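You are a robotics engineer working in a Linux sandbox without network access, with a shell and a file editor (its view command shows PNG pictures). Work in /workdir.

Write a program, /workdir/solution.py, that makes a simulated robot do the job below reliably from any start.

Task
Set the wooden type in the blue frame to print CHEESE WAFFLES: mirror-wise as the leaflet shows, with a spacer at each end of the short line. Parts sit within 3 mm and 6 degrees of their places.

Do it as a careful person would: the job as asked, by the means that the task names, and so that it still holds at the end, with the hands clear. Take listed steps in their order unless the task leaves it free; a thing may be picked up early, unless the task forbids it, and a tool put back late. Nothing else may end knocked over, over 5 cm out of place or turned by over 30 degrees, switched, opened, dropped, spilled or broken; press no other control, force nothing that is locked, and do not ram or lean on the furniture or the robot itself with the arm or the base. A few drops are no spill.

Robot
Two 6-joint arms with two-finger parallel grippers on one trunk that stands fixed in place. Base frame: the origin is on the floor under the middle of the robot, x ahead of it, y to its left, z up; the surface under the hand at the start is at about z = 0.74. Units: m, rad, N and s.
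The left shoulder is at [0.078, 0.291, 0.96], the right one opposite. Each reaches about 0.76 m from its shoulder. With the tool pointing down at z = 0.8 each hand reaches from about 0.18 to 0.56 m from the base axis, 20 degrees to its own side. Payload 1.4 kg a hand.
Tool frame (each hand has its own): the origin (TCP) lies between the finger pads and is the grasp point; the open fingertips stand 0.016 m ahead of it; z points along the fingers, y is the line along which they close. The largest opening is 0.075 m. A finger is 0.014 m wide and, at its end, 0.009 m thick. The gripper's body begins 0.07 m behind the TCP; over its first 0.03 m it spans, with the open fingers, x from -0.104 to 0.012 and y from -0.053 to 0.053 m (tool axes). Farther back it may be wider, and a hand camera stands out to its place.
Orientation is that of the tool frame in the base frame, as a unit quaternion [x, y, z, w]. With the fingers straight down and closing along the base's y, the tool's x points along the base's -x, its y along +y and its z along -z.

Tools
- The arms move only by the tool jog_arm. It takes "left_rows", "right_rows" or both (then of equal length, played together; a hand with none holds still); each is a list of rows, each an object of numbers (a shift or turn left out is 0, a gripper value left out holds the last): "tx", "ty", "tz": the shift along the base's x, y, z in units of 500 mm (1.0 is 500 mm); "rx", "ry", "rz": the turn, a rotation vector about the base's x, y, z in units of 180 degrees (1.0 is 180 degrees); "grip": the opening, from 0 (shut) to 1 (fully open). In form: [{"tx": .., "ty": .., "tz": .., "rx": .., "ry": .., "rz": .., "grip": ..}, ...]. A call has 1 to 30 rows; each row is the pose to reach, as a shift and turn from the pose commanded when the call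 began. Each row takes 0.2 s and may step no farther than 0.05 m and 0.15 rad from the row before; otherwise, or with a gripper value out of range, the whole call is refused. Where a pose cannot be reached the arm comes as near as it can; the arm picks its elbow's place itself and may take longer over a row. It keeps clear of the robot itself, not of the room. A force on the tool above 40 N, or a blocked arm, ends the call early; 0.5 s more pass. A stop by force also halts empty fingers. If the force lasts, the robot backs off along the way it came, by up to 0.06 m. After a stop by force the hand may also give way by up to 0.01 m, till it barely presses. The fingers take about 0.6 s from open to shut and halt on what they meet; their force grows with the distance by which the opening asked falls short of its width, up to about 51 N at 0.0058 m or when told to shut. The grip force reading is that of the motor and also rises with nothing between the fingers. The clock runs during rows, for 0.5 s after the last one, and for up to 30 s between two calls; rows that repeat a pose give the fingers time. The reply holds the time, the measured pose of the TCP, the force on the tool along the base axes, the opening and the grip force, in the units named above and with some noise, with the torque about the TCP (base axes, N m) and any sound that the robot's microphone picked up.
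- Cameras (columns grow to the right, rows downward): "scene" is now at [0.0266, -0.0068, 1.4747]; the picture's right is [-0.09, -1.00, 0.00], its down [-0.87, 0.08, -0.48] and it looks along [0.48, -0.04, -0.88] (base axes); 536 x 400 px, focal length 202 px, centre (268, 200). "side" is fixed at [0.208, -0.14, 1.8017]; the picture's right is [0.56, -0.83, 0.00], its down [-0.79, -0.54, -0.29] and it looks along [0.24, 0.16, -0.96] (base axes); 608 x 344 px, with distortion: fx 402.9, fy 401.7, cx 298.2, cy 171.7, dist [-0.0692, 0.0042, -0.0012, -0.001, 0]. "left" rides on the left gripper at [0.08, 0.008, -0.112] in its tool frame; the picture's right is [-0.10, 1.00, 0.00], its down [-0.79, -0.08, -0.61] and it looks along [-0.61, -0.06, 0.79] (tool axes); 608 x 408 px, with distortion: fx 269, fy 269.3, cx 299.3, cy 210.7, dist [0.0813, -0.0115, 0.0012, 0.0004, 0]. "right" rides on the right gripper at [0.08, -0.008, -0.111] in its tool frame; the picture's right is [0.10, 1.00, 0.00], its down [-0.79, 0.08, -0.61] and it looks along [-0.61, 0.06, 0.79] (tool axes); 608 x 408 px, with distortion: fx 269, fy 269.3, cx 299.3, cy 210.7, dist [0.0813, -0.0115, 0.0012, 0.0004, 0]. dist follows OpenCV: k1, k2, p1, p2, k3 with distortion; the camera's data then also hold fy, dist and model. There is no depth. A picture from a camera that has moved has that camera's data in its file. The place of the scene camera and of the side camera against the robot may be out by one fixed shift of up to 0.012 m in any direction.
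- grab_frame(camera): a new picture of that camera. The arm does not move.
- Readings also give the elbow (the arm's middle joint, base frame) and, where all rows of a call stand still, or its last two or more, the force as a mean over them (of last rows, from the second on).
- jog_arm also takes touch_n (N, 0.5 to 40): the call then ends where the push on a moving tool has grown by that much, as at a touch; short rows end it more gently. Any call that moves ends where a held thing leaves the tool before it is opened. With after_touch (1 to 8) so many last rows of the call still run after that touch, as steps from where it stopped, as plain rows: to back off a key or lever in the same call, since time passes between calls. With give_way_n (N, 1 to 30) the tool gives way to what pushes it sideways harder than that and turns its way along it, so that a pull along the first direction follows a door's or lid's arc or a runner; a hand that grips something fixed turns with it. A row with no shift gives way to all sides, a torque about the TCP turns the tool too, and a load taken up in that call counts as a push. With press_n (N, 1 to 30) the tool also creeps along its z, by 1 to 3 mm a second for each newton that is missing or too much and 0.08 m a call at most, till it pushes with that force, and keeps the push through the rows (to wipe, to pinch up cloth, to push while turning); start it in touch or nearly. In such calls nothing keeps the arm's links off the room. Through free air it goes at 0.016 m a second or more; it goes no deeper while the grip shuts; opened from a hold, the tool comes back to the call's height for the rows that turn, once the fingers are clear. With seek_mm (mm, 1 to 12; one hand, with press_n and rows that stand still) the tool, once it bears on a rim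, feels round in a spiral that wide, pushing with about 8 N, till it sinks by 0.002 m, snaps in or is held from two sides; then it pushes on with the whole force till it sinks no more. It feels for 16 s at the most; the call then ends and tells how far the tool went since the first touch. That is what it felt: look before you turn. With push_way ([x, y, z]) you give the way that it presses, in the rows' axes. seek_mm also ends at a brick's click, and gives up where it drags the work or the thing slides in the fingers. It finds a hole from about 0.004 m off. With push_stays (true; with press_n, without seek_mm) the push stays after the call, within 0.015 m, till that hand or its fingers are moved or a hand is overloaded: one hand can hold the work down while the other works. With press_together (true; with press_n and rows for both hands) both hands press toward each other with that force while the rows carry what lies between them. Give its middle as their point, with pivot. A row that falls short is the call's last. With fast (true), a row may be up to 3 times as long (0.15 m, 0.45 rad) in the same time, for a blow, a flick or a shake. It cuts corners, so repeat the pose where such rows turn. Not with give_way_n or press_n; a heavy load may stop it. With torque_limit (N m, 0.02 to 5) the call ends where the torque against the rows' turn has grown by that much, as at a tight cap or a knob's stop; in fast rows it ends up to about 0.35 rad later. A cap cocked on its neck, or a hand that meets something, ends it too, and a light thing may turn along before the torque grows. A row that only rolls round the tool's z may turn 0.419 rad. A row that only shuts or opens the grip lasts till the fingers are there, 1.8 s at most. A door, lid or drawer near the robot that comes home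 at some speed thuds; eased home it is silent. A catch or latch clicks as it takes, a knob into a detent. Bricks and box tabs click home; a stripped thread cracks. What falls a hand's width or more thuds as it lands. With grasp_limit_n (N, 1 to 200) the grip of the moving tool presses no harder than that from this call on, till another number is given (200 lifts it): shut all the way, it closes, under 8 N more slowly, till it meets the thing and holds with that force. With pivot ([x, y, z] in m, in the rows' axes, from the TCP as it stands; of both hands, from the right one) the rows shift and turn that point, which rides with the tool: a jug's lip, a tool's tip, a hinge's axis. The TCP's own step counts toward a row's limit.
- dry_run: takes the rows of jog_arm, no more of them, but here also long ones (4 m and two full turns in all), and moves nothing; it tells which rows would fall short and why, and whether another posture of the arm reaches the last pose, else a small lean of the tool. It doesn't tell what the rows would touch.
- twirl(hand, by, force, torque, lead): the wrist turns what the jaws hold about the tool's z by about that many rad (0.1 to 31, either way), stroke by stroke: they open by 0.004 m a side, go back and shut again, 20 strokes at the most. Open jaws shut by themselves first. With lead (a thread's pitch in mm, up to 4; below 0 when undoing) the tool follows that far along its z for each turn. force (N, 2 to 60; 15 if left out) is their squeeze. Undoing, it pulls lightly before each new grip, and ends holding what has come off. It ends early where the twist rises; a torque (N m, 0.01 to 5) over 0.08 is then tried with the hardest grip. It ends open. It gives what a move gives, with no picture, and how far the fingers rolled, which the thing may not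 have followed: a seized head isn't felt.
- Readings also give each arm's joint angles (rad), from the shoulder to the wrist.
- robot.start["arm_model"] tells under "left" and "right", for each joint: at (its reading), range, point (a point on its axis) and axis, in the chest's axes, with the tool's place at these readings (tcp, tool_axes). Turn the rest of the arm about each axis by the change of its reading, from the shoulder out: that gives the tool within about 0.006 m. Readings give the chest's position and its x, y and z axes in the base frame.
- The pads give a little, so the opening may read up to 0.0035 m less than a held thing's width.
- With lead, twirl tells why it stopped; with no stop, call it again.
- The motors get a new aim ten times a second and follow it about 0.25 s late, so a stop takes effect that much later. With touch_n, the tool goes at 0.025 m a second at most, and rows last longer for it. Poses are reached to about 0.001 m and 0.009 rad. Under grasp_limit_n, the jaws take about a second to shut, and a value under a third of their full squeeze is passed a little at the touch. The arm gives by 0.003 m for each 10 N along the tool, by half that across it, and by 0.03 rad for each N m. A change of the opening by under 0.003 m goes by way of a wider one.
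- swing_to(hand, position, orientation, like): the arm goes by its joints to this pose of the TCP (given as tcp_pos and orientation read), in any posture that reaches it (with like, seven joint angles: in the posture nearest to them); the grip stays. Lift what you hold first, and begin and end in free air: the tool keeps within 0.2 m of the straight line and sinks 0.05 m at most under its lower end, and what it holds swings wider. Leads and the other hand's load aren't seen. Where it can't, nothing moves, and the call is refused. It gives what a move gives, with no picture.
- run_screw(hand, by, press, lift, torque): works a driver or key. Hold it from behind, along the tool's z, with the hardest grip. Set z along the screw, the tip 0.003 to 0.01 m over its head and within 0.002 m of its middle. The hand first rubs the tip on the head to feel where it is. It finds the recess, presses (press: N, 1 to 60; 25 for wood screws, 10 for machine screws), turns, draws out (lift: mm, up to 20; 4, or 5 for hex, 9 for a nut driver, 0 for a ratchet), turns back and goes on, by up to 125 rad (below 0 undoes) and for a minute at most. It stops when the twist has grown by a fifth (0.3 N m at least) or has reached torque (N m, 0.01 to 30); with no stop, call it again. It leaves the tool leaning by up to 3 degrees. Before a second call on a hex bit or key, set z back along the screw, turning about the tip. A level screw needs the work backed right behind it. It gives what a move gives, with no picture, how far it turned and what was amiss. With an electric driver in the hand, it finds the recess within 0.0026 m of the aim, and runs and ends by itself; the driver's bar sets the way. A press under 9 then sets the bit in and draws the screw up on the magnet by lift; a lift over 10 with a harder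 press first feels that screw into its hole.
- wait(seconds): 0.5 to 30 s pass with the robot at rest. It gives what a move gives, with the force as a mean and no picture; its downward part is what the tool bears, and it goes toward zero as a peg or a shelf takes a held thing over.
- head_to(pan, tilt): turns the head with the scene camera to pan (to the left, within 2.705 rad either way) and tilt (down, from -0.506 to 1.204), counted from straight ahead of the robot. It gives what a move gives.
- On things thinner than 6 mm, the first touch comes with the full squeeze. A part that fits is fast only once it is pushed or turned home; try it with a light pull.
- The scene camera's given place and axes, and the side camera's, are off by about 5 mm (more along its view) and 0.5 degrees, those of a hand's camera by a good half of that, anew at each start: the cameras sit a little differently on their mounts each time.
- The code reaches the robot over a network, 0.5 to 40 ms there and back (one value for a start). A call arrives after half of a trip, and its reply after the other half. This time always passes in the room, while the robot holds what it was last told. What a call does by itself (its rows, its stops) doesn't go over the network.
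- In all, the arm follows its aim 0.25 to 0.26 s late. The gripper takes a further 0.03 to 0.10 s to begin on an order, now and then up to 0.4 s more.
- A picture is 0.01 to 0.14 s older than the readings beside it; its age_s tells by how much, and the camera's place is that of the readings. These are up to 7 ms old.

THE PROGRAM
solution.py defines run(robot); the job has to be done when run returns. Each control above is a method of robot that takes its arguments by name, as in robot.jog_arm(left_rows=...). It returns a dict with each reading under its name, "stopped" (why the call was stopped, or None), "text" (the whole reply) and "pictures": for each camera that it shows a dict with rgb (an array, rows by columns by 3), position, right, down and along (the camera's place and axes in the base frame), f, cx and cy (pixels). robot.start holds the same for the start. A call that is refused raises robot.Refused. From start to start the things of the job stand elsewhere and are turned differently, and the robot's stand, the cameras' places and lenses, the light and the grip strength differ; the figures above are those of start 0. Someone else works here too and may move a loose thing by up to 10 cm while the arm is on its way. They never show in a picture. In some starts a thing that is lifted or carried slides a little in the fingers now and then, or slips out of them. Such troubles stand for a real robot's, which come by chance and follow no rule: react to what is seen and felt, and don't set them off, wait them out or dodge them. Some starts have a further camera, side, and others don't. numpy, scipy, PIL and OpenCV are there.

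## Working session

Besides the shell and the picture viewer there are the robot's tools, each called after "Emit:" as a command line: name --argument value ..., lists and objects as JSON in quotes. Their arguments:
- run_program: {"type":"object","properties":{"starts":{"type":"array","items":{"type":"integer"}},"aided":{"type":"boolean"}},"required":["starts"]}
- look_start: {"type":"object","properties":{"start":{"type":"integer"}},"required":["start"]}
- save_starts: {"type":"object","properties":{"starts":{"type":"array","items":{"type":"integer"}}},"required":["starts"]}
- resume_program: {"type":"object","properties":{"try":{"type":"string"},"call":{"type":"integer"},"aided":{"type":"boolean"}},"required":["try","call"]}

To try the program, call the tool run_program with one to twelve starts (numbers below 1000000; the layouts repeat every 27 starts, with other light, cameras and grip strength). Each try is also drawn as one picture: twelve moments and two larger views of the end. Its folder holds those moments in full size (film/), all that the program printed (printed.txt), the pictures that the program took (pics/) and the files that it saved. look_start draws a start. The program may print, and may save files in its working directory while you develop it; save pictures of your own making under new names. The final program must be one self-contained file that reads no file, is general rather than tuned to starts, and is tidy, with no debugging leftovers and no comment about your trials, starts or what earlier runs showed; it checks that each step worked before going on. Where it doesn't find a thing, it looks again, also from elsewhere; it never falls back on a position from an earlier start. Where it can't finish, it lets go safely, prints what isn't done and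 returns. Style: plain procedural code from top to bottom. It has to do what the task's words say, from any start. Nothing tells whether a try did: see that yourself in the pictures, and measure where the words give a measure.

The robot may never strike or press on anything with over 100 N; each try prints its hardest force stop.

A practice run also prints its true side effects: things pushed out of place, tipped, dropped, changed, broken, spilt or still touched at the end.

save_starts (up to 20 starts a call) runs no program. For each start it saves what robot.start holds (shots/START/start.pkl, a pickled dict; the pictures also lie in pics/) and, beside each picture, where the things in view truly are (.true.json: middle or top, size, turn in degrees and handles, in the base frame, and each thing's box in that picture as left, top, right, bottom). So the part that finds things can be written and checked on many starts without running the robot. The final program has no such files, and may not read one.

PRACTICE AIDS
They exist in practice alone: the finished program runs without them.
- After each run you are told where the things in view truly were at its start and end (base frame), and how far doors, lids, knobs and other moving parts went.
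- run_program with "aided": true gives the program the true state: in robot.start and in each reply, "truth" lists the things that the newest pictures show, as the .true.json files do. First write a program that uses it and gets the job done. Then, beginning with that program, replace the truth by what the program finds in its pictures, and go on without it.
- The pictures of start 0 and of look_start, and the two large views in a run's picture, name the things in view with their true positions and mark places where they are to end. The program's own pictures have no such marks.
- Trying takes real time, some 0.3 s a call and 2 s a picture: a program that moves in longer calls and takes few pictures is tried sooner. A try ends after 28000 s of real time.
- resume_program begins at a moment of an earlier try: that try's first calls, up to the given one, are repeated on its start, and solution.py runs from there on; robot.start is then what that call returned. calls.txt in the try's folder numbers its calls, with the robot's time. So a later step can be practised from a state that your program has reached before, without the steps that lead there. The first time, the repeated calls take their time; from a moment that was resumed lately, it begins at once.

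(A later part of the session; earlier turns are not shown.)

```bash
cd /workdir && cat src/60_parts.py src/70_survey.py
```

```text
# ---------------------------------------------------------------- the type

def arc(x, y, wide, tall, first, last, pieces):
    return [(x + wide * np.cos(a), y + tall * np.sin(a)) for a in np.radians(np.linspace(first, last, pieces + 1))]


# The middle lines of the letters' strokes (mm), as they print. O, P and U are spare type.
GLYPHS = {
    "A": [[(-7.1, -9.2), (-0.8, 9.2)], [(0.8, 9.2), (7.1, -9.2)], [(-4, -4.6), (4, -4.6)]],
    "C": [arc(0.7, 0, 6.7, 9.4, 45, 315, 12)],
    "E": [[(5.5, 9.4), (-5.5, 9.4), (-5.5, -9.4), (5.5, -9.4)], [(-5.5, 0), (3.1, 0)]],
    "F": [[(5.5, 9.4), (-5.5, 9.4), (-5.5, -9.4)], [(-5.5, 0), (3.1, 0)]],
    "H": [[(-5.8, 9.4), (-5.8, -9.4)], [(5.8, 9.4), (5.8, -9.4)], [(-5.8, 0), (5.8, 0)]],
    "L": [[(-5.5, 9.4), (-5.5, -9.4), (5.5, -9.4)]],
    "O": [arc(0, 0, 6.7, 9.4, 0, 360, 16)],
    "P": [[(-5.5, -9.4), (-5.5, 9.4)] + arc(0.6, 4.2, 5.2, 5.2, 90, -90, 7) + [(-5.5, -1)]],
    "S": [arc(0, 4.8, 5.3, 4.6, 35, 255, 7) + arc(0, -4.8, 5.3, 4.6, 75, -145, 7)],
    "U": [[(-6, 9.4)] + arc(0, -3, 6, 6.4, 180, 360, 7) + [(6, 9.4)]],
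    "W": [[(-7.8, 9.2), (-4.3, -9.2)], [(-3.9, -9.2), (0, 7), (3.9, -9.2)], [(4.3, -9.2), (7.8, 9.2)]],
}
EITHER_WAY = "HS_"
FACES = [(1, 3, 7, 5), (0, 2, 6, 4), (2, 3, 7, 6), (0, 1, 5, 4), (4, 5, 7, 6), (0, 1, 3, 2)]
NORMALS = np.array([(1, 0, 0), (-1, 0, 0), (0, 1, 0), (0, -1, 0), (0, 0, 1), (0, 0, -1)])
FINE = 4


def make_shape(size, lines):
    """A part's corners, and its mirrored letter as a set of prisms."""
    corners = np.array([(x, y, z) for z in (0, 1) for y in (-0.5, 0.5) for x in (-0.5, 0.5)]) * size
    prisms, stretch = [], 1.17
    for line in lines:
        points = np.array(line) * (-1e-3, 1e-3 / stretch)
            along = (b - a) / np.linalg.norm(b - a) * 0.00165
            across, cap = along[::-1] * (-1, 1), along * (1 if np.linalg.norm(b - a) > 0.005 else 0.3)
            quad = np.array([a - cap + across, b + cap + across, b + cap - across, a - cap - across]) * (1, stretch)
            prisms.append([(x, y, z) for z in (size[2], size[2] + RELIEF) for x, y in quad])
    return dict(size=size, height=size[2] + RELIEF * len(lines[:1]), corners=corners,
                letter=np.array(prisms).reshape(-1, 8, 3))


SHAPES = {"_": make_shape(SPACER, []), **{kind: make_shape(BLOCK, lines) for kind, lines in GLYPHS.items()}}


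def blot(polygons, yaw):
    """Polygons, turned by yaw, drawn on a 37 x 37 grid of millimetres."""
    image = np.zeros((37 * FINE, 37 * FINE), np.float32)
    for polygon in polygons:
        at = (apply(turn(2, yaw), polygon)[:, :2] * 1000 + 18.5) * FINE - 0.5
        cv2.fillConvexPoly(image, np.round(at * 16).astype(np.int32), 1, shift=4)
    return cv2.resize(image, (37, 37), interpolation=cv2.INTER_AREA)


YAWS = np.radians(np.arange(0, 360, 6))


def box_masks(x, y, wide, tall):
    """A rectangle (mm) at every yaw, as weights that take the mean over it."""
    corners = (rectangle((wide / 2, tall / 2), y, 1)[:4] + (x, 0, 0)) / 1000
    masks = np.array([blot([corners], yaw).ravel() for yaw in YAWS])
    return masks / masks.sum(1, keepdims=True)


FACE = box_masks(0, 0, 19.5, 25)
INK = np.array([[blur(blot(SHAPES[kind]["letter"][:, 4:], yaw), 0.7).ravel() for yaw in YAWS] for kind in GLYPHS])
INK_MEAN = (INK * FACE).sum(-1, keepdims=True)
INK_FILTERS = (INK_MEAN - INK) * FACE / np.sqrt(((INK - INK_MEAN)**2 * FACE).sum(-1, keepdims=True))
SPACER_FACE = plane(np.linspace(-0.003, 0.003, 3), np.linspace(-0.011, 0.011, 8), SPACER[2]).reshape(-1, 3)
SPACER_TOP = box_masks(0, 0, 7.5, 24)[:30]
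SPACER_STEPS = np.array(
    [box_masks(3.3 * s, 0, 2, 22) - box_masks(7.7 * s, 0, 2, 22) for s in (1, -1)]
    + [box_masks(0, 11.6 * s, 7, 2) - box_masks(0, 16.4 * s, 7, 2) for s in (1, -1)]
    + [box_masks(7.7 * s, 0, 2, 22) - box_masks(12 * s, 0, 2, 22) for s in (1, -1)])[:, :30]


def woody(rgb):
    return (warmth(rgb) > 0.04) & (rgb[..., 1] > 0.68 * rgb[..., 0]) & (rgb[..., 0] > 55)


def patches_at(image, likely):
    """The 37 x 37 patches around every other likely pixel, in batches."""
    chequer = np.indices(likely.shape).sum(0) % 2 == 0
    rows, columns = np.nonzero((likely & chequer)[18:-18, 18:-18])
    windows = np.lib.stride_tricks.sliding_window_view(np.ascontiguousarray(image), (37, 37))
    for first in range(0, len(rows), 2000):
        r, c = rows[first:first + 2000], columns[first:first + 2000]
        yield r + 18, c + 18, windows[r, c].reshape(len(r), -1)


def letter_hits(view, usable, least=0.81):
    """Dark letters on wood, in a view from above with a pixel to the millimetre."""
    hits, likely = [], usable & (cv2.blur(np.float32(woody(view)), (19, 19)) > 0.2)
    for rows, columns, patches in patches_at(view[..., 0], likely):
        deviation = np.sqrt(np.maximum(patches**2 @ FACE.T - (patches @ FACE.T)**2, 0) + 60)
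        scores = (patches @ INK_FILTERS.reshape(-1, 37 * 37).T).reshape(len(rows), -1, len(YAWS)) / deviation[:, None]
        for i in np.flatnonzero(scores.max((1, 2)) > least):
            kind, yaw = np.unravel_index(scores[i].argmax(), scores[i].shape)
            colours = view[rows[i] - 18:rows[i] + 19, columns[i] - 18:columns[i] + 19].reshape(-1, 3)
            ink = np.average(colours, 0, FACE[yaw] * (INK[kind, yaw] > 0.7))
            wood = np.average(colours, 0, FACE[yaw] * (INK[kind, yaw] < 0.1))
            # A tray's corner looks much like an L, but its wood is less yellow.
            yellow = warmth(wood[[1, 1, 2]]) > np.interp(scores[i].max(), (0.86, 0.9), (0.075, 0.02))
            if woody(wood) and yellow and ink[0] < 0.75 * wood[0]:
                hits.append((scores[i].max(), list(GLYPHS)[kind], columns[i], rows[i], YAWS[yaw]))
    return hits


def spacer_hits(view, usable):
    """A spacer's top is an even, grey or white rectangle, brighter than what borders it on all four sides."""
    bright, hits = np.log(view[..., 0] + 0.3 * view[..., 2] + 20), []
    ridge = cv2.morphologyEx(blur(bright, 1.5), cv2.MORPH_TOPHAT, np.ones((19, 19), np.uint8))
    plain = (np.abs(warmth(blur(view, 2))) < 0.11) & (view[..., 0] > 95)
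    for rows, columns, patches in patches_at(bright, usable & plain & (cv2.erode(ridge, np.ones((5, 5))) > 0.04)):
        steps = (patches @ SPACER_STEPS.reshape(-1, 37 * 37).T).reshape(len(rows), 6, -1)
        steps = np.minimum(steps[:, :4].min(1), 1.5 * (steps[:, :2] - steps[:, 4:]).min(1))
        uneven = np.sqrt(np.maximum(patches**2 @ SPACER_TOP.T - (patches @ SPACER_TOP.T)**2, 0))
        scores = steps / (np.abs(steps) + uneven + 0.015)
        hits += [(scores[i].max(), "_", columns[i], rows[i], YAWS[scores[i].argmax()])
                 for i in np.flatnonzero(scores.max(1) > 0.62)]
    return hits


def read_parts(job, pic, centre, half):
    """The loose, upright parts that a picture shows around a centre."""
    xs, ys = (np.arange(c - h, c + h, 0.001) for c, h in zip(centre, half))
    points = plane(xs, ys, RIM + 0.002)
    where, eye = project(pic, points), pic["pose"][:3, 3]
    view = sample(pic["rgb"], where)
    usable = (cv2.blur(sample(pic["free"], where), (25, 25)) > 0.96) & on_table(job, points)
    usable &= np.hypot(*np.meshgrid(xs - eye[0], ys - eye[1])) < max(1.25 * (eye[2] - RIM), 0.17)
    usable &= outside(job["frame"], FRAME_HALF, points) > 0.003
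    against_table = on_table(job, eye + (points - eye) * (eye[2] - TABLE) / (eye[2] - RIM))
    hits, parts = sorted(spacer_hits(view, usable & against_table)) + sorted(letter_hits(view, usable)), []
    for score, kind, column, row, yaw in hits[::-1]:
        top = points[row, column]
        if all(np.linalg.norm(top - part["top"]) > 0.021 for part in parts):
            doubt = np.interp(score, (0.66, 0.7, 0.85), (15, 0.6, 0))
            parts.append(dict(kind=kind, score=score, doubt=doubt, top=top, yaw=yaw))
    for part in parts:
        floor = floor_under(job, part["top"])
        ray = part.pop("top") - eye
        top = eye + ray * (floor + SHAPES[part["kind"]]["height"] - eye[2]) / ray[2]
        part["pose"] = level(top[0], top[1], floor, part.pop("yaw"))
    return parts


def floor_under(job, point):
    return TRAY if any(outside(*tray, point) < -0.002 for tray in job["trays"]) else TABLE


def draw(pic, shape, pose, box):
    """Numbers the part's faces, its letter's flanks and its letter's top, FINE times finer than the picture."""
    left, top, width, height = box
    labels = np.zeros((height * FINE, width * FINE), np.uint8)
    corners, prisms = (np.round(((pixels(pic, apply(pose, shape[key])) - (left, top) + 0.5) * FINE - 0.5) * 16)
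                       .astype(np.int32) for key in ("corners", "letter"))
    eye = inv(pose)[:3, 3]
    for index, face in enumerate(FACES):
        if (eye - shape["corners"][face[0]]) @ NORMALS[index] > 0:
            cv2.fillConvexPoly(labels, corners[list(face)], index + 1, shift=4)
    if eye[2] > shape["size"][2]:
        for prism in prisms:
            cv2.fillConvexPoly(labels, cv2.convexHull(prism), 7, shift=4)
        for prism in prisms:
            cv2.fillConvexPoly(labels, prism[4:], 8, shift=4)
    return labels


def shrink(image, sigma):
    return blur(cv2.resize(image, None, fx=1 / FINE, fy=1 / FINE, interpolation=cv2.INTER_AREA), sigma)


def compare(pic, shape, pose, soft):
    """Colours a drawing of the part from the picture, and tells what the drawing leaves unexplained."""
    at, pad = pixels(pic, apply(pose, shape["corners"])), int(8 + 3 * soft)
    low = np.maximum(np.floor(at.min(0)).astype(int) - pad, 0)
    high = np.minimum(np.ceil(at.max(0)).astype(int) + pad, pic["free"].shape[::-1])
    if (high - low).min() < 2 * pad or (high - low).max() > 260:
        return None
    box, cut = (*low, *(high - low)), np.s_[low[1]:high[1], low[0]:high[0]]
    image, sigma = blur(pic["rgb"][cut], max(soft, 0.1)), np.hypot(soft, 0.6)
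    labels = draw(pic, shape, pose, box)
    shown = 1 + np.flatnonzero(np.bincount(labels.ravel())[1:] > 20)
    if not len(shown):
        return None
    cover = np.stack([shrink(np.float32(labels == label), sigma) for label in shown], -1)
    inside = cover.sum(-1)
    if (inside * pic["free"][cut]).sum() < 0.4 * inside.sum():
        return None
    around = np.float32(blur(inside, 1 + soft / 2) < 0.03) + np.float32(1e-6)
    ground = blur(image * around[..., None], 2.5 + soft) / blur(around, 2.5 + soft)[..., None]
    weight = ((blur(inside, 1) > 0.03) * pic["free"][cut]).ravel()
    flat = cover.reshape(inside.size, -1)
    slopes = [(flat * (ramp[:, None] - ramp @ flat / flat.sum(0)))[:, shown < 7]
              for ramp in np.indices(inside.shape).reshape(2, -1) / 30]
    basis, target = np.hstack([flat] + slopes), (image - ground * (1 - inside)[..., None]).reshape(-1, 3)
    damping = np.diag(np.r_[np.full(len(shown), 0.01), np.full(basis.shape[1] - len(shown), 0.5)])
    colours = np.linalg.solve((basis.T * weight) @ basis + damping, (basis.T * weight) @ target)
    palette = np.zeros((256, 1, 4), np.float32)
    palette[shown, 0] = np.c_[colours[:len(shown)], np.ones(len(shown))]

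    def paint(other):
        painted = shrink(cv2.LUT(cv2.merge([draw(pic, shape, other, box)] * 4), palette), sigma)
        return (painted[..., :3] + ground * (1 - painted[..., 3:])).reshape(-1, 3)

    return dict(miss=target - basis @ colours, weight=weight, paint=paint, palette=palette[:9, 0, :3],
                bare=(image - ground).reshape(-1, 3))


def fit_part(pic, kind, guess, spread, softs=(2, 1.2, 0.6, 0, 0)):
    """Moves a part from a guessed pose till its drawing matches the picture. The spread says how far
    it may be off, along and about its own axes."""
    shape, x, spread = SHAPES[kind], np.zeros(6), np.array(spread)
    top = shift(0, 0, shape["size"][2])
    start = inv(pic["pose"]) @ guess @ top
    nudges = np.diag(np.repeat((0.002, 0.1), 3) * start[2, 3])
    for soft in softs:
        match = compare(pic, shape, start @ twist(x) @ inv(top), soft)
        if match is None:
            return None
        slopes = np.stack([(match["paint"](start @ twist(x + nudge) @ inv(top))
                            - match["paint"](start @ twist(x - nudge) @ inv(top))) / (2 * nudge.sum())
                           for nudge in nudges], -1)
        error, weight = (match["miss"]**2).sum(1), match["weight"]
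        noise = 6 * max(np.median(error[weight > 0]), 12)
        weighted = (slopes * (weight / (noise + error) / (1 + soft**2))[:, None, None]).reshape(-1, 6)
        information = weighted.T @ slopes.reshape(-1, 6) + np.diag(spread**-2.0)
        x = x + np.linalg.solve(information, weighted.T @ match["miss"].ravel() - x / spread**2)
    explained = 1 - error @ weight / ((match["bare"]**2).sum(1) @ weight + 1)
    return dict(pose=pic["pose"] @ start @ twist(x) @ inv(top), explained=explained, palette=match["palette"])


def metal_share(pic, points):
    """The share of each set of points, along the last axis but one, that shows as bare metal."""
    colours = sample(pic["rgb"], project(pic, points))
    return ((np.abs(warmth(colours) - 0.03) < 0.13) & (colours[..., 1] > 45)).mean(-1)


def match_spacer(pic, expected):
    """The pose near an expected one at which a spacer's metal top and visible edges show best, and how well."""
    corners, eye = SHAPES["_"]["corners"], (inv(expected) @ pic["pose"])[:3, 3]
    towards = [(eye - corners[face[0]]) @ normal / np.linalg.norm(eye) for face, normal in zip(FACES, NORMALS)]
    pairs = sorted({tuple(sorted(pair)) for face, share in zip(FACES, towards) if share > 0.25
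                    for pair in zip(face, face[1:] + face[:1])})
    points = np.array([np.linspace(corners[a], corners[b], 10)[1:-1] for a, b in pairs])
    on_top = np.array([a >= 4 for a, _ in pairs])
    bright = blur(np.log(pic["rgb"].mean(2) + 20), 0.7)
    slopes = np.dstack(np.gradient(bright)[::-1]) * pic["free"][..., None]
    span, best = np.arange(-0.012, 0.0121, 0.0005), (0, expected)
    shifts = plane(span, span, 0).reshape(-1, 1, 3)
    for yaw in np.arange(-0.32, 0.321, 0.04):
        at = project(pic, apply(expected, shifts[:, None] + apply(turn(2, yaw), points)))
        along = at[len(at) // 2, :, -1] - at[len(at) // 2, :, 0]
        length = np.linalg.norm(along, axis=1)
        across, weights = along[:, ::-1] * (1, -1) / length[:, None], length**0.5 * (0.5 + 0.5 * on_top)
        steps = np.abs((sample(slopes, at.reshape(len(at), -1, 2)).reshape(at.shape).mean(2) * across).sum(-1))
        scores = np.exp(np.log(steps / (steps + 0.02) + 0.05) @ weights / weights.sum())
        scores *= metal_share(pic, apply(expected, shifts + apply(turn(2, yaw), SPACER_FACE)))**2
        if scores.max() > best[0]:
            best = scores.max(), expected @ level(*shifts[scores.argmax(), 0], yaw)
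    return best


def pinpoint(pic, kind, expected):
    """Measures a part that should stand within a centimetre of a pose; None if it does not show there."""
    if kind == "_":
        score, pose = match_spacer(pic, shift(0, 0, -0.003) @ expected)
        note("  pinpoint", round(score, 2), (step(pose, expected)[[0, 1, 2, 5]] * 1e3).round())
        return pose if score > 0.62 else None
    span, hits = np.arange(-32, 33) / 1000, []
    for z in (-0.006, 0, 0.005):
        view = sample(pic["rgb"], project(pic, apply(expected, plane(span, span, SHAPES[kind]["height"] + z))))
        hits += [hit + (z,) for hit in letter_hits(view, np.ones(view.shape[:2], bool), 0.72)]
    if not hits or max(hits)[1] != kind:
        return None
    _, _, column, row, yaw, z = max(hits)
    yaw = max(yaw + np.array(ways_round(kind)), key=np.cos)
    guess = expected @ level(span[column], span[row], z, yaw)
    fit = fit_part(pic, kind, guess, (0.004, 0.004, 0.003, 0.005, 0.005, 0.1))
    note("  pinpoint", fit and round(fit["explained"], 2), fit and (step(fit["pose"], expected)[[0, 1, 2, 5]] * 1e3).round())
    if fit is None or fit["explained"] < 0.6:
        return None
    bevel = 0.007 * (pic["pose"] - fit["pose"])[:3, 3]
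    return level(*fit["pose"][:3, 3] + bevel, heading(fit["pose"]))


def hide(pic, kind, pose):
    """A copy of the picture with a part masked out."""
    cover = np.zeros(pic["free"].shape, np.uint8)
    corners = project(pic, apply(pose, SHAPES[kind]["corners"] * (1, 1, 1.07)))
    cv2.fillConvexPoly(cover, cv2.convexHull(corners.astype(np.int32)), 1)
    return dict(pic, free=pic["free"] * (1 - cv2.dilate(cover, np.ones((5, 5), np.uint8))))

# ---------------------------------------------------------------- finding the parts

def on_table(job, points):
    """Whether points lie where loose parts can be: on the table, outside the leaflet."""
    behind, along, _ = np.moveaxis(apply(inv(job["leaflet"]), points), -1, 0)
    x, y = points[..., 0] - job["frame"][0, 3], points[..., 1]
    return (((behind < -0.008) | (np.abs(along) > LEAFLET_HALF + 0.3 * behind))
            & (x > -0.19) & (x < 0.36) & (y > job["wall"] + 0.02) & (y < job["left"] + 0.02))


def covering_views(robot, job, arm, cells, times):
    """A few tool poses from which the camera sees each of the cells so many times, nearly from above."""
    aims = job["dice"].permutation(cells)[:30]
    poses, seen = vantages(robot, job, arm, aims, cells, 0.025)
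    eyes = (poses @ arm["mount"])[:, :3, 3]
    need, chosen = np.full(len(cells), float(times)), []
    while len(poses) and len(chosen) < 10:
        gains = seen @ need**2
        best = gains.argmax()
        if gains[best] <= 0.015 * len(cells) * times:
            break
        chosen.append(poses[best])
        need = np.maximum(need - seen[best], 0)
        seen[np.linalg.norm(eyes - eyes[best], axis=1) < 0.05] = False
    return sorted(chosen, key=lambda pose: inverse(arm["side"], pose)[5])


def merge(parts, new):
    """Enters a sighting in a list of parts, in place of a poorer sighting of the same thing."""
    same = [part for part in parts
            if apart(part["pose"], new["pose"]) < (0.032 if part["kind"] == new["kind"] else 0.019)]
    if all(part["score"] + (part["kind"] != "_") < new["score"] + (new["kind"] != "_") for part in same):
        parts[:] = [part for part in parts if not any(part is other for other in same)] + [new]


def search(robot, job, centre, half, times):
    """Maps the parts within a rectangle anew, with the cameras of both hands."""
    def inside(points):
        return (np.abs(points[..., :2] - centre) < half).all(-1)

    cells = plane(job["frame"][0, 3] + np.arange(-0.16, 0.36, 0.02), np.arange(-0.8, 0.7, 0.02), RIM).reshape(-1, 3)
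    cells, found = cells[on_table(job, cells) & inside(cells)], []
    for arm in sorted(job["arms"], key=lambda arm: arm["parked"]):
        own = cells[cells[:, 1] * arm["side"] >= 0]
        for pose in covering_views(robot, job, arm, own, times) if len(own) else ():
            if go(robot, job, arm, pose, FULL_GAP):
                for part in read_parts(job, look(robot, job, arm), centre, np.add(half, 0.04)):
                    merge(found, part)
    for part in job["parts"]:
        if not inside(part["pose"][:3, 3]):
            merge(found, dict(part, score=0.5))
    job["parts"] = found
    note("map", " ".join(f"{p['kind']}{p['score']:.2f}" for p in found if p["score"] != 0.5))
    keep("map", job=job)


def survey(robot, job, beyond=0.0):
    search(robot, job, job["frame"][:2, 3] + (0.07, 0), np.add((0.22, 0.48), beyond), 2)


def notice(job, pic, centre):
    """Brings the map up to date around a place, and returns the parts that were seen there."""
    seen = read_parts(job, pic, centre, (0.1, 0.1))
    for part in seen:
        merge(job["parts"], dict(part, score=part["score"] + 0.3))
    return seen
```

```bash
cd /workdir && cat src/75_plan.py
```

```text
# ---------------------------------------------------------------- planning

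GRIP_HEIGHT, CARRY, SPARE_GAP, SQUEEZE = 0.013, RIM + 0.035, 0.013, 40
LEAN, ASIDE = 0.28, 0.012
# Points (x, z in the tool frame) along a finger's lower outline, which widens in steps toward its root.
UNDERSIDE = ((0.007, TIP), (0, TIP), (-0.007, TIP), (-0.02, 0.004), (-0.033, 0.004), (-0.05, -0.014))
PAD = np.concatenate([np.linspace(FINGER[i], FINGER[j], 40) * (1, 0, 1) for i, j in ((2, 1), (3, 5))])


def make_places():
    """Each part's place in the frame, in the order of setting, packed against the right end of its slot."""
    places = []
    for text, y in LINES:
        edge = SLOT_HALF[0]
        for index, kind in enumerate(text):
            width = SHAPES[kind]["size"][0]
            places.append(dict(kind=kind, pose=shift(edge - width / 2, y, -SLOT_DEPTH), line=text, index=index,
                               last=index == len(text) - 1, filled=False,
                               name=f"{'spacer' if kind == '_' else kind} (place {index + 1} of {text.strip('_')})"))
            edge -= width
    return places


def make_grip(kind, quarter, pitch, yaw=0.0, roll=0.0, short=0.0, beside=False):
    """A way to hold a part: the tool's pose in the part's axes, the width held, and how awkward it is.
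    With a neighbour beside its place, the fingers are drawn away from the part's right face; at the
    end of the arm's reach they stop short of its middle."""
    size, axis, flat = SHAPES[kind]["size"], 1 - quarter % 2, pitch < -0.6
    facing = turn(2, quarter * np.pi / 2 + yaw)
    tool = facing @ pointing_down(0, pitch, roll)
    closing = np.abs(tool[:3, 1])
    skew, opening = np.arctan2(closing[1 - axis], closing[axis]), closing @ (*size[:2], 0.012) + SPARE_GAP
    lowest, highest = 0.005 + closing[2] * (opening / 2 + 0.003), size[2] - 0.007 - closing[2] * size[axis] / 2
    height = np.median([lowest, highest, GRIP_HEIGHT - max(0.004 * flat, 0.001 * (kind == "_"))])
    pad = apply(tool, PAD)
    lift = height - pad[:, 2].min()
    pad = pad[pad[:, 2] + lift < BLOCK[2] + 0.001]
    middle = (pad.min(0) + pad.max(0)) / 2 + short * facing[:3, 0]
    shy = max(pad[:, 0].max() - middle[0] + 0.0018 - size[0] / 2, 0) * beside
    tool = shift(-middle[0] - shy, -middle[1], lift) @ tool
    hover = shift(0, 0, 0.05 if flat else 0.055 + 0.03 * max(-pitch - 0.3, 0)) @ tool @ shift(0, 0, -0.015 * flat)
    narrow_face = size[1 - axis] < 0.015
    cost = (abs(pitch) * (0.7 if pitch < 0 else 1) + 2 * skew + 4 * skew**2 + (3.5 + 4 * narrow_face) * abs(roll)
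            + 60 * shy + 300 * max(lowest - highest, 0) + short * (100 + 600 * skew) + 0.1 * (quarter % 2))
    return dict(tool=tool, hover=hover, width=size[axis], axis=axis, flat=flat, opening=opening, cost=cost)


@functools.lru_cache(None)
def fetching_grips(kind):
    """The grips with which a part can be taken from an awkward place to a better one."""
    yaws = np.arange(-4, 5) * 0.175
    stances = list(itertools.product(range(4), (0.3, 0, -0.2, -0.4, -0.55, -0.68, -0.78, -0.86, -0.93), yaws,
                                     (0, -0.16, 0.16, -0.32, 0.32)))
    stances += itertools.product(range(4), (-0.86, -0.93), yaws, (0,), (0.005, 0.01, 0.015))
    return [make_grip(kind, *stance) for stance in stances]


def squared(held, axis):
    """A part's pose in the tool's axes once the pads have turned it square to them and centred it."""
    across = held[:3, axis] * np.sign(held[1, axis])
    spin = np.cross(across, (0, 1, 0)) / np.sinc(np.arccos(min(across[1], 1)) / np.pi)
    centre = apply(held, (0, 0, GRIP_HEIGHT + 0.004))
    return shift(*centre * (1, 0, 1)) @ twist(np.r_[0, 0, 0, spin]) @ shift(*-centre) @ held


def strain(job, arm, poses):
    """What it costs to bring the tool to poses: infinite out of reach, and rising near the joints' limits,
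    with a stretched elbow, near obstacles, and where an attempt has failed."""
    q, cost = inverse(arm["side"], poses), np.full(poses.shape[:-2], np.inf)
    room = joint_room(arm, q)
    reached = room > 0.03
    if reached.any():
        gap = clearance(job, arm, poses[reached])
        cost[reached] = (3 * np.maximum(0.25 - room[reached], 0)
                         + np.interp(q[reached][:, 2], (0.5, 0.75, 1), (3, 0.5, 0))
                         + np.interp(gap, (-0.012, 0, 0.012), (4, 0.7, 0), left=np.inf))
    for side, pose in job["failed"]:
        near = np.linalg.norm(poses[..., :3, 3] - pose[:3, 3], axis=-1) < 0.025
        alike = (poses[..., :3, :3] * pose[:3, :3]).sum((-1, -2)) > 1 + 2 * np.cos(0.25)
        cost += near * (0.15 + (0.2 + 0.5 * alike) * (side == arm["side"]))
    return cost


def undersides(poses, opening):
    """Points on the undersides of both fingers, for each pose of the tool."""
    outline = [(x, side * (opening / 2 + y), z) for side in (-1, 1) for y in (0, 0.009) for x, z in UNDERSIDE]
    return np.array(outline) @ np.swapaxes(poses[..., :3, :3], -1, -2) + poses[..., None, :3, 3]


def crowding(job, poses, opening, own):
    """What it costs to lower the open fingers near other parts, the frame, the leaflet or a tray's wall."""
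    points = undersides(poses, opening)
    boxes = [(job["frame"], FRAME_HALF, RIM), (job["leaflet"] @ shift(0.08, 0, 0), (0.07, LEAFLET_HALF), RIM + 0.2)]
    boxes += [(part["pose"], np.array(SHAPES[part["kind"]]["size"][:2]) / 2, part["pose"][2, 3] + BLOCK[2])
              for part in job["parts"] if part is not own]
    gaps = [np.maximum(outside(pose, half, points), points[..., 2] - top) for pose, half, top in boxes]
    gaps += [np.maximum(np.abs(outside(*tray, points) + 0.002) - 0.007, points[..., 2] - TRAY_WALL)
             for tray in job["trays"]]
    return 250 * np.maximum(0.004 - np.min(gaps, (0, -1)), 0)


def grip_cost(job, arm, grip, poses, own):
    """What it costs to pick up or put down a part that stands at these poses."""
    tools = poses @ grip["tool"]
    cost = np.maximum(strain(job, arm, tools), strain(job, arm, held_off(poses @ grip["hover"])))
    if np.isfinite(cost).any():
        cost[np.isfinite(cost)] += crowding(job, tools[np.isfinite(cost)], grip["opening"], own)
    return cost


def leaning(frame, place, wall, x, y, z, lean):
    """A part's pose over its place, leaning toward one wall of the slot. Its lowest edge lies x from
    its place along the slot, y beyond that wall and z above the rim."""
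    return (frame @ place["pose"] @ shift(x, wall * (SLOT_HALF[1] + y), SLOT_DEPTH + z)
            @ turn(0, -wall * lean) @ shift(0, -wall * BLOCK[1] / 2, 0))


def entry_cost(job, arm, place, tool):
    """What it costs to set a part that is held in this way, and the wall toward which it had better lean."""
    costs = [(strain(job, arm, np.array([leaning(job["frame"], place, wall, 0, 0, z, lean) @ tool for z, lean in
                                         ((0.035, LEAN), (-0.004, LEAN), (-0.007, 0), (0.01, 0))])).max(), wall)
             for wall in (1, -1)]
    return min(costs)


def setting_grips(job, place):
    """The arms and grips with which a part can be set in a place, each with its cost. Fingers whose wide
    side dips over the neighbour may graze it."""
    ways = []
    for arm, quarter, pitch in itertools.product(job["arms"], (0, 2), (-0.42, -0.28, -0.14, 0, 0.15, 0.3)):
        grip = make_grip(place["kind"], quarter, pitch, beside=place["index"] > 0)
        x, _, z = apply(grip["tool"], np.insert(UNDERSIDE[4], 1, 0))
        grazing = place["index"] > 0 and x > 0 and z < BLOCK[2] + 0.002
        ways.append((grip["cost"] + 1.5 * (entry_cost(job, arm, place, grip["tool"])[0] + grazing), arm, grip))
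    return [way for way in ways if np.isfinite(way[0])]


def ways_round(kind):
    return (0, np.pi) if kind in EITHER_WAY else (0,)


def free_spots(job, own):
    """Level places on the table or in a tray, well away from rims and from everything that stands there."""
    spots = job["frame"][:3, 3] + plane(np.arange(-0.07, 0.15, 0.015), np.arange(-0.36, 0.36, 0.015), 0).reshape(-1, 3)
    margins = [outside(job["frame"], FRAME_HALF, spots) - 0.005, -apply(inv(job["leaflet"]), spots)[:, 0] - 0.02]
    margins += [np.abs(outside(*tray, spots)) - 0.008 for tray in job["trays"]]
    margins += [np.linalg.norm(spots[:, :2] - part["pose"][:2, 3], axis=1) - 0.024
                for part in job["parts"] if part is not own]
    margin = np.min(margins, 0)
    spots = [(*spot[:2], floor_under(job, spot)) for spot in spots[margin > 0.022]]
    return spots, 40 * np.maximum(0.036 - margin[margin > 0.022], 0)


def stopovers(job, place, own):
    """Poses on free spots, each with the cost of taking a part from there to its place."""
    spots, tightness = free_spots(job, own)
    yaws = np.radians(np.arange(0, 360, 15))
    poses = np.array([level(*spot, yaw) for spot in spots for yaw in yaws]).reshape(-1, 4, 4)
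    onward = np.full(len(poses), np.inf)
    for (cost, arm, grip), yaw in itertools.product(sorted(setting_grips(job, place), key=lambda way: way[0])[:5],
                                                    ways_round(place["kind"])):
        onward = np.minimum(onward, cost + grip_cost(job, arm, grip, poses @ turn(2, yaw), own))
    return poses, onward + np.repeat(tightness, len(yaws))


def carrying(held, gap):
    """The grip in which a part is being held."""
    return dict(tool=inv(held), hover=shift(0, 0, 0.05) @ inv(held), opening=gap + SPARE_GAP)


def best_stopover(job, arm, grip, own, origin, poses, onward):
    """The best pose in which to put down a part that is held in this way, and its cost. Where none can be
    reached, it is the pose from which the part came."""
    poses, onward = np.r_[[origin], poses], np.r_[30, np.minimum(onward, 20)]
    cost = grip_cost(job, arm, grip, poses, own) + onward + np.linalg.norm((poses - origin)[:, :3, 3], axis=1)
    return cost.min(), poses[cost.argmin()]


def fetching_plans(job, place, part):
    """Ways to take a part to a stopover, from which a new grip gets it to its place."""
    grips, plans = fetching_grips(place["kind"]), []
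    poses, onward = stopovers(job, place, part)
    tools = part["pose"] @ np.array([grip["tool"] for grip in grips])
    for arm in job["arms"]:
        least = strain(job, arm, tools) + [grip["cost"] for grip in grips]
        costs = {i: grips[i]["cost"] + grip_cost(job, arm, grips[i], part["pose"][None], part)[0]
                 for i in np.argsort(least)[:60] if np.isfinite(least[i])}
        for i in sorted(costs, key=costs.get)[:4]:
            carried = carrying(squared(inv(grips[i]["tool"]), grips[i]["axis"]), grips[i]["width"])
            rest = best_stopover(job, arm, carried, part, part["pose"], poses, onward)[0]
            plans.append(dict(cost=0.8 + costs[i] + rest,
                              arm=arm, grip=grips[i], part=part, pose=part["pose"], direct=False))
    return plans


def choose(job, place):
    """The cheapest way to get a fitting part to a place: at once, or by a stopover and a new grip."""
    def total(plan):
        return plan["cost"] + plan["part"]["doubt"]

    parts, plans = [part for part in job["parts"] if part["kind"] == place["kind"]], []
    for (cost, arm, grip), part, yaw in itertools.product(setting_grips(job, place), parts, ways_round(place["kind"])):
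        pose = part["pose"] @ turn(2, yaw)
        plans.append(dict(cost=cost + grip_cost(job, arm, grip, pose[None], part)[0],
                          arm=arm, grip=grip, part=part, pose=pose, direct=True))
    for part in sorted(parts, key=lambda part: part["doubt"]):
        if min(map(total, plans), default=np.inf) > 1 + part["doubt"]:
            plans += fetching_plans(job, place, part)
    return min([plan for plan in plans if np.isfinite(plan["cost"])], key=total, default=None)
```

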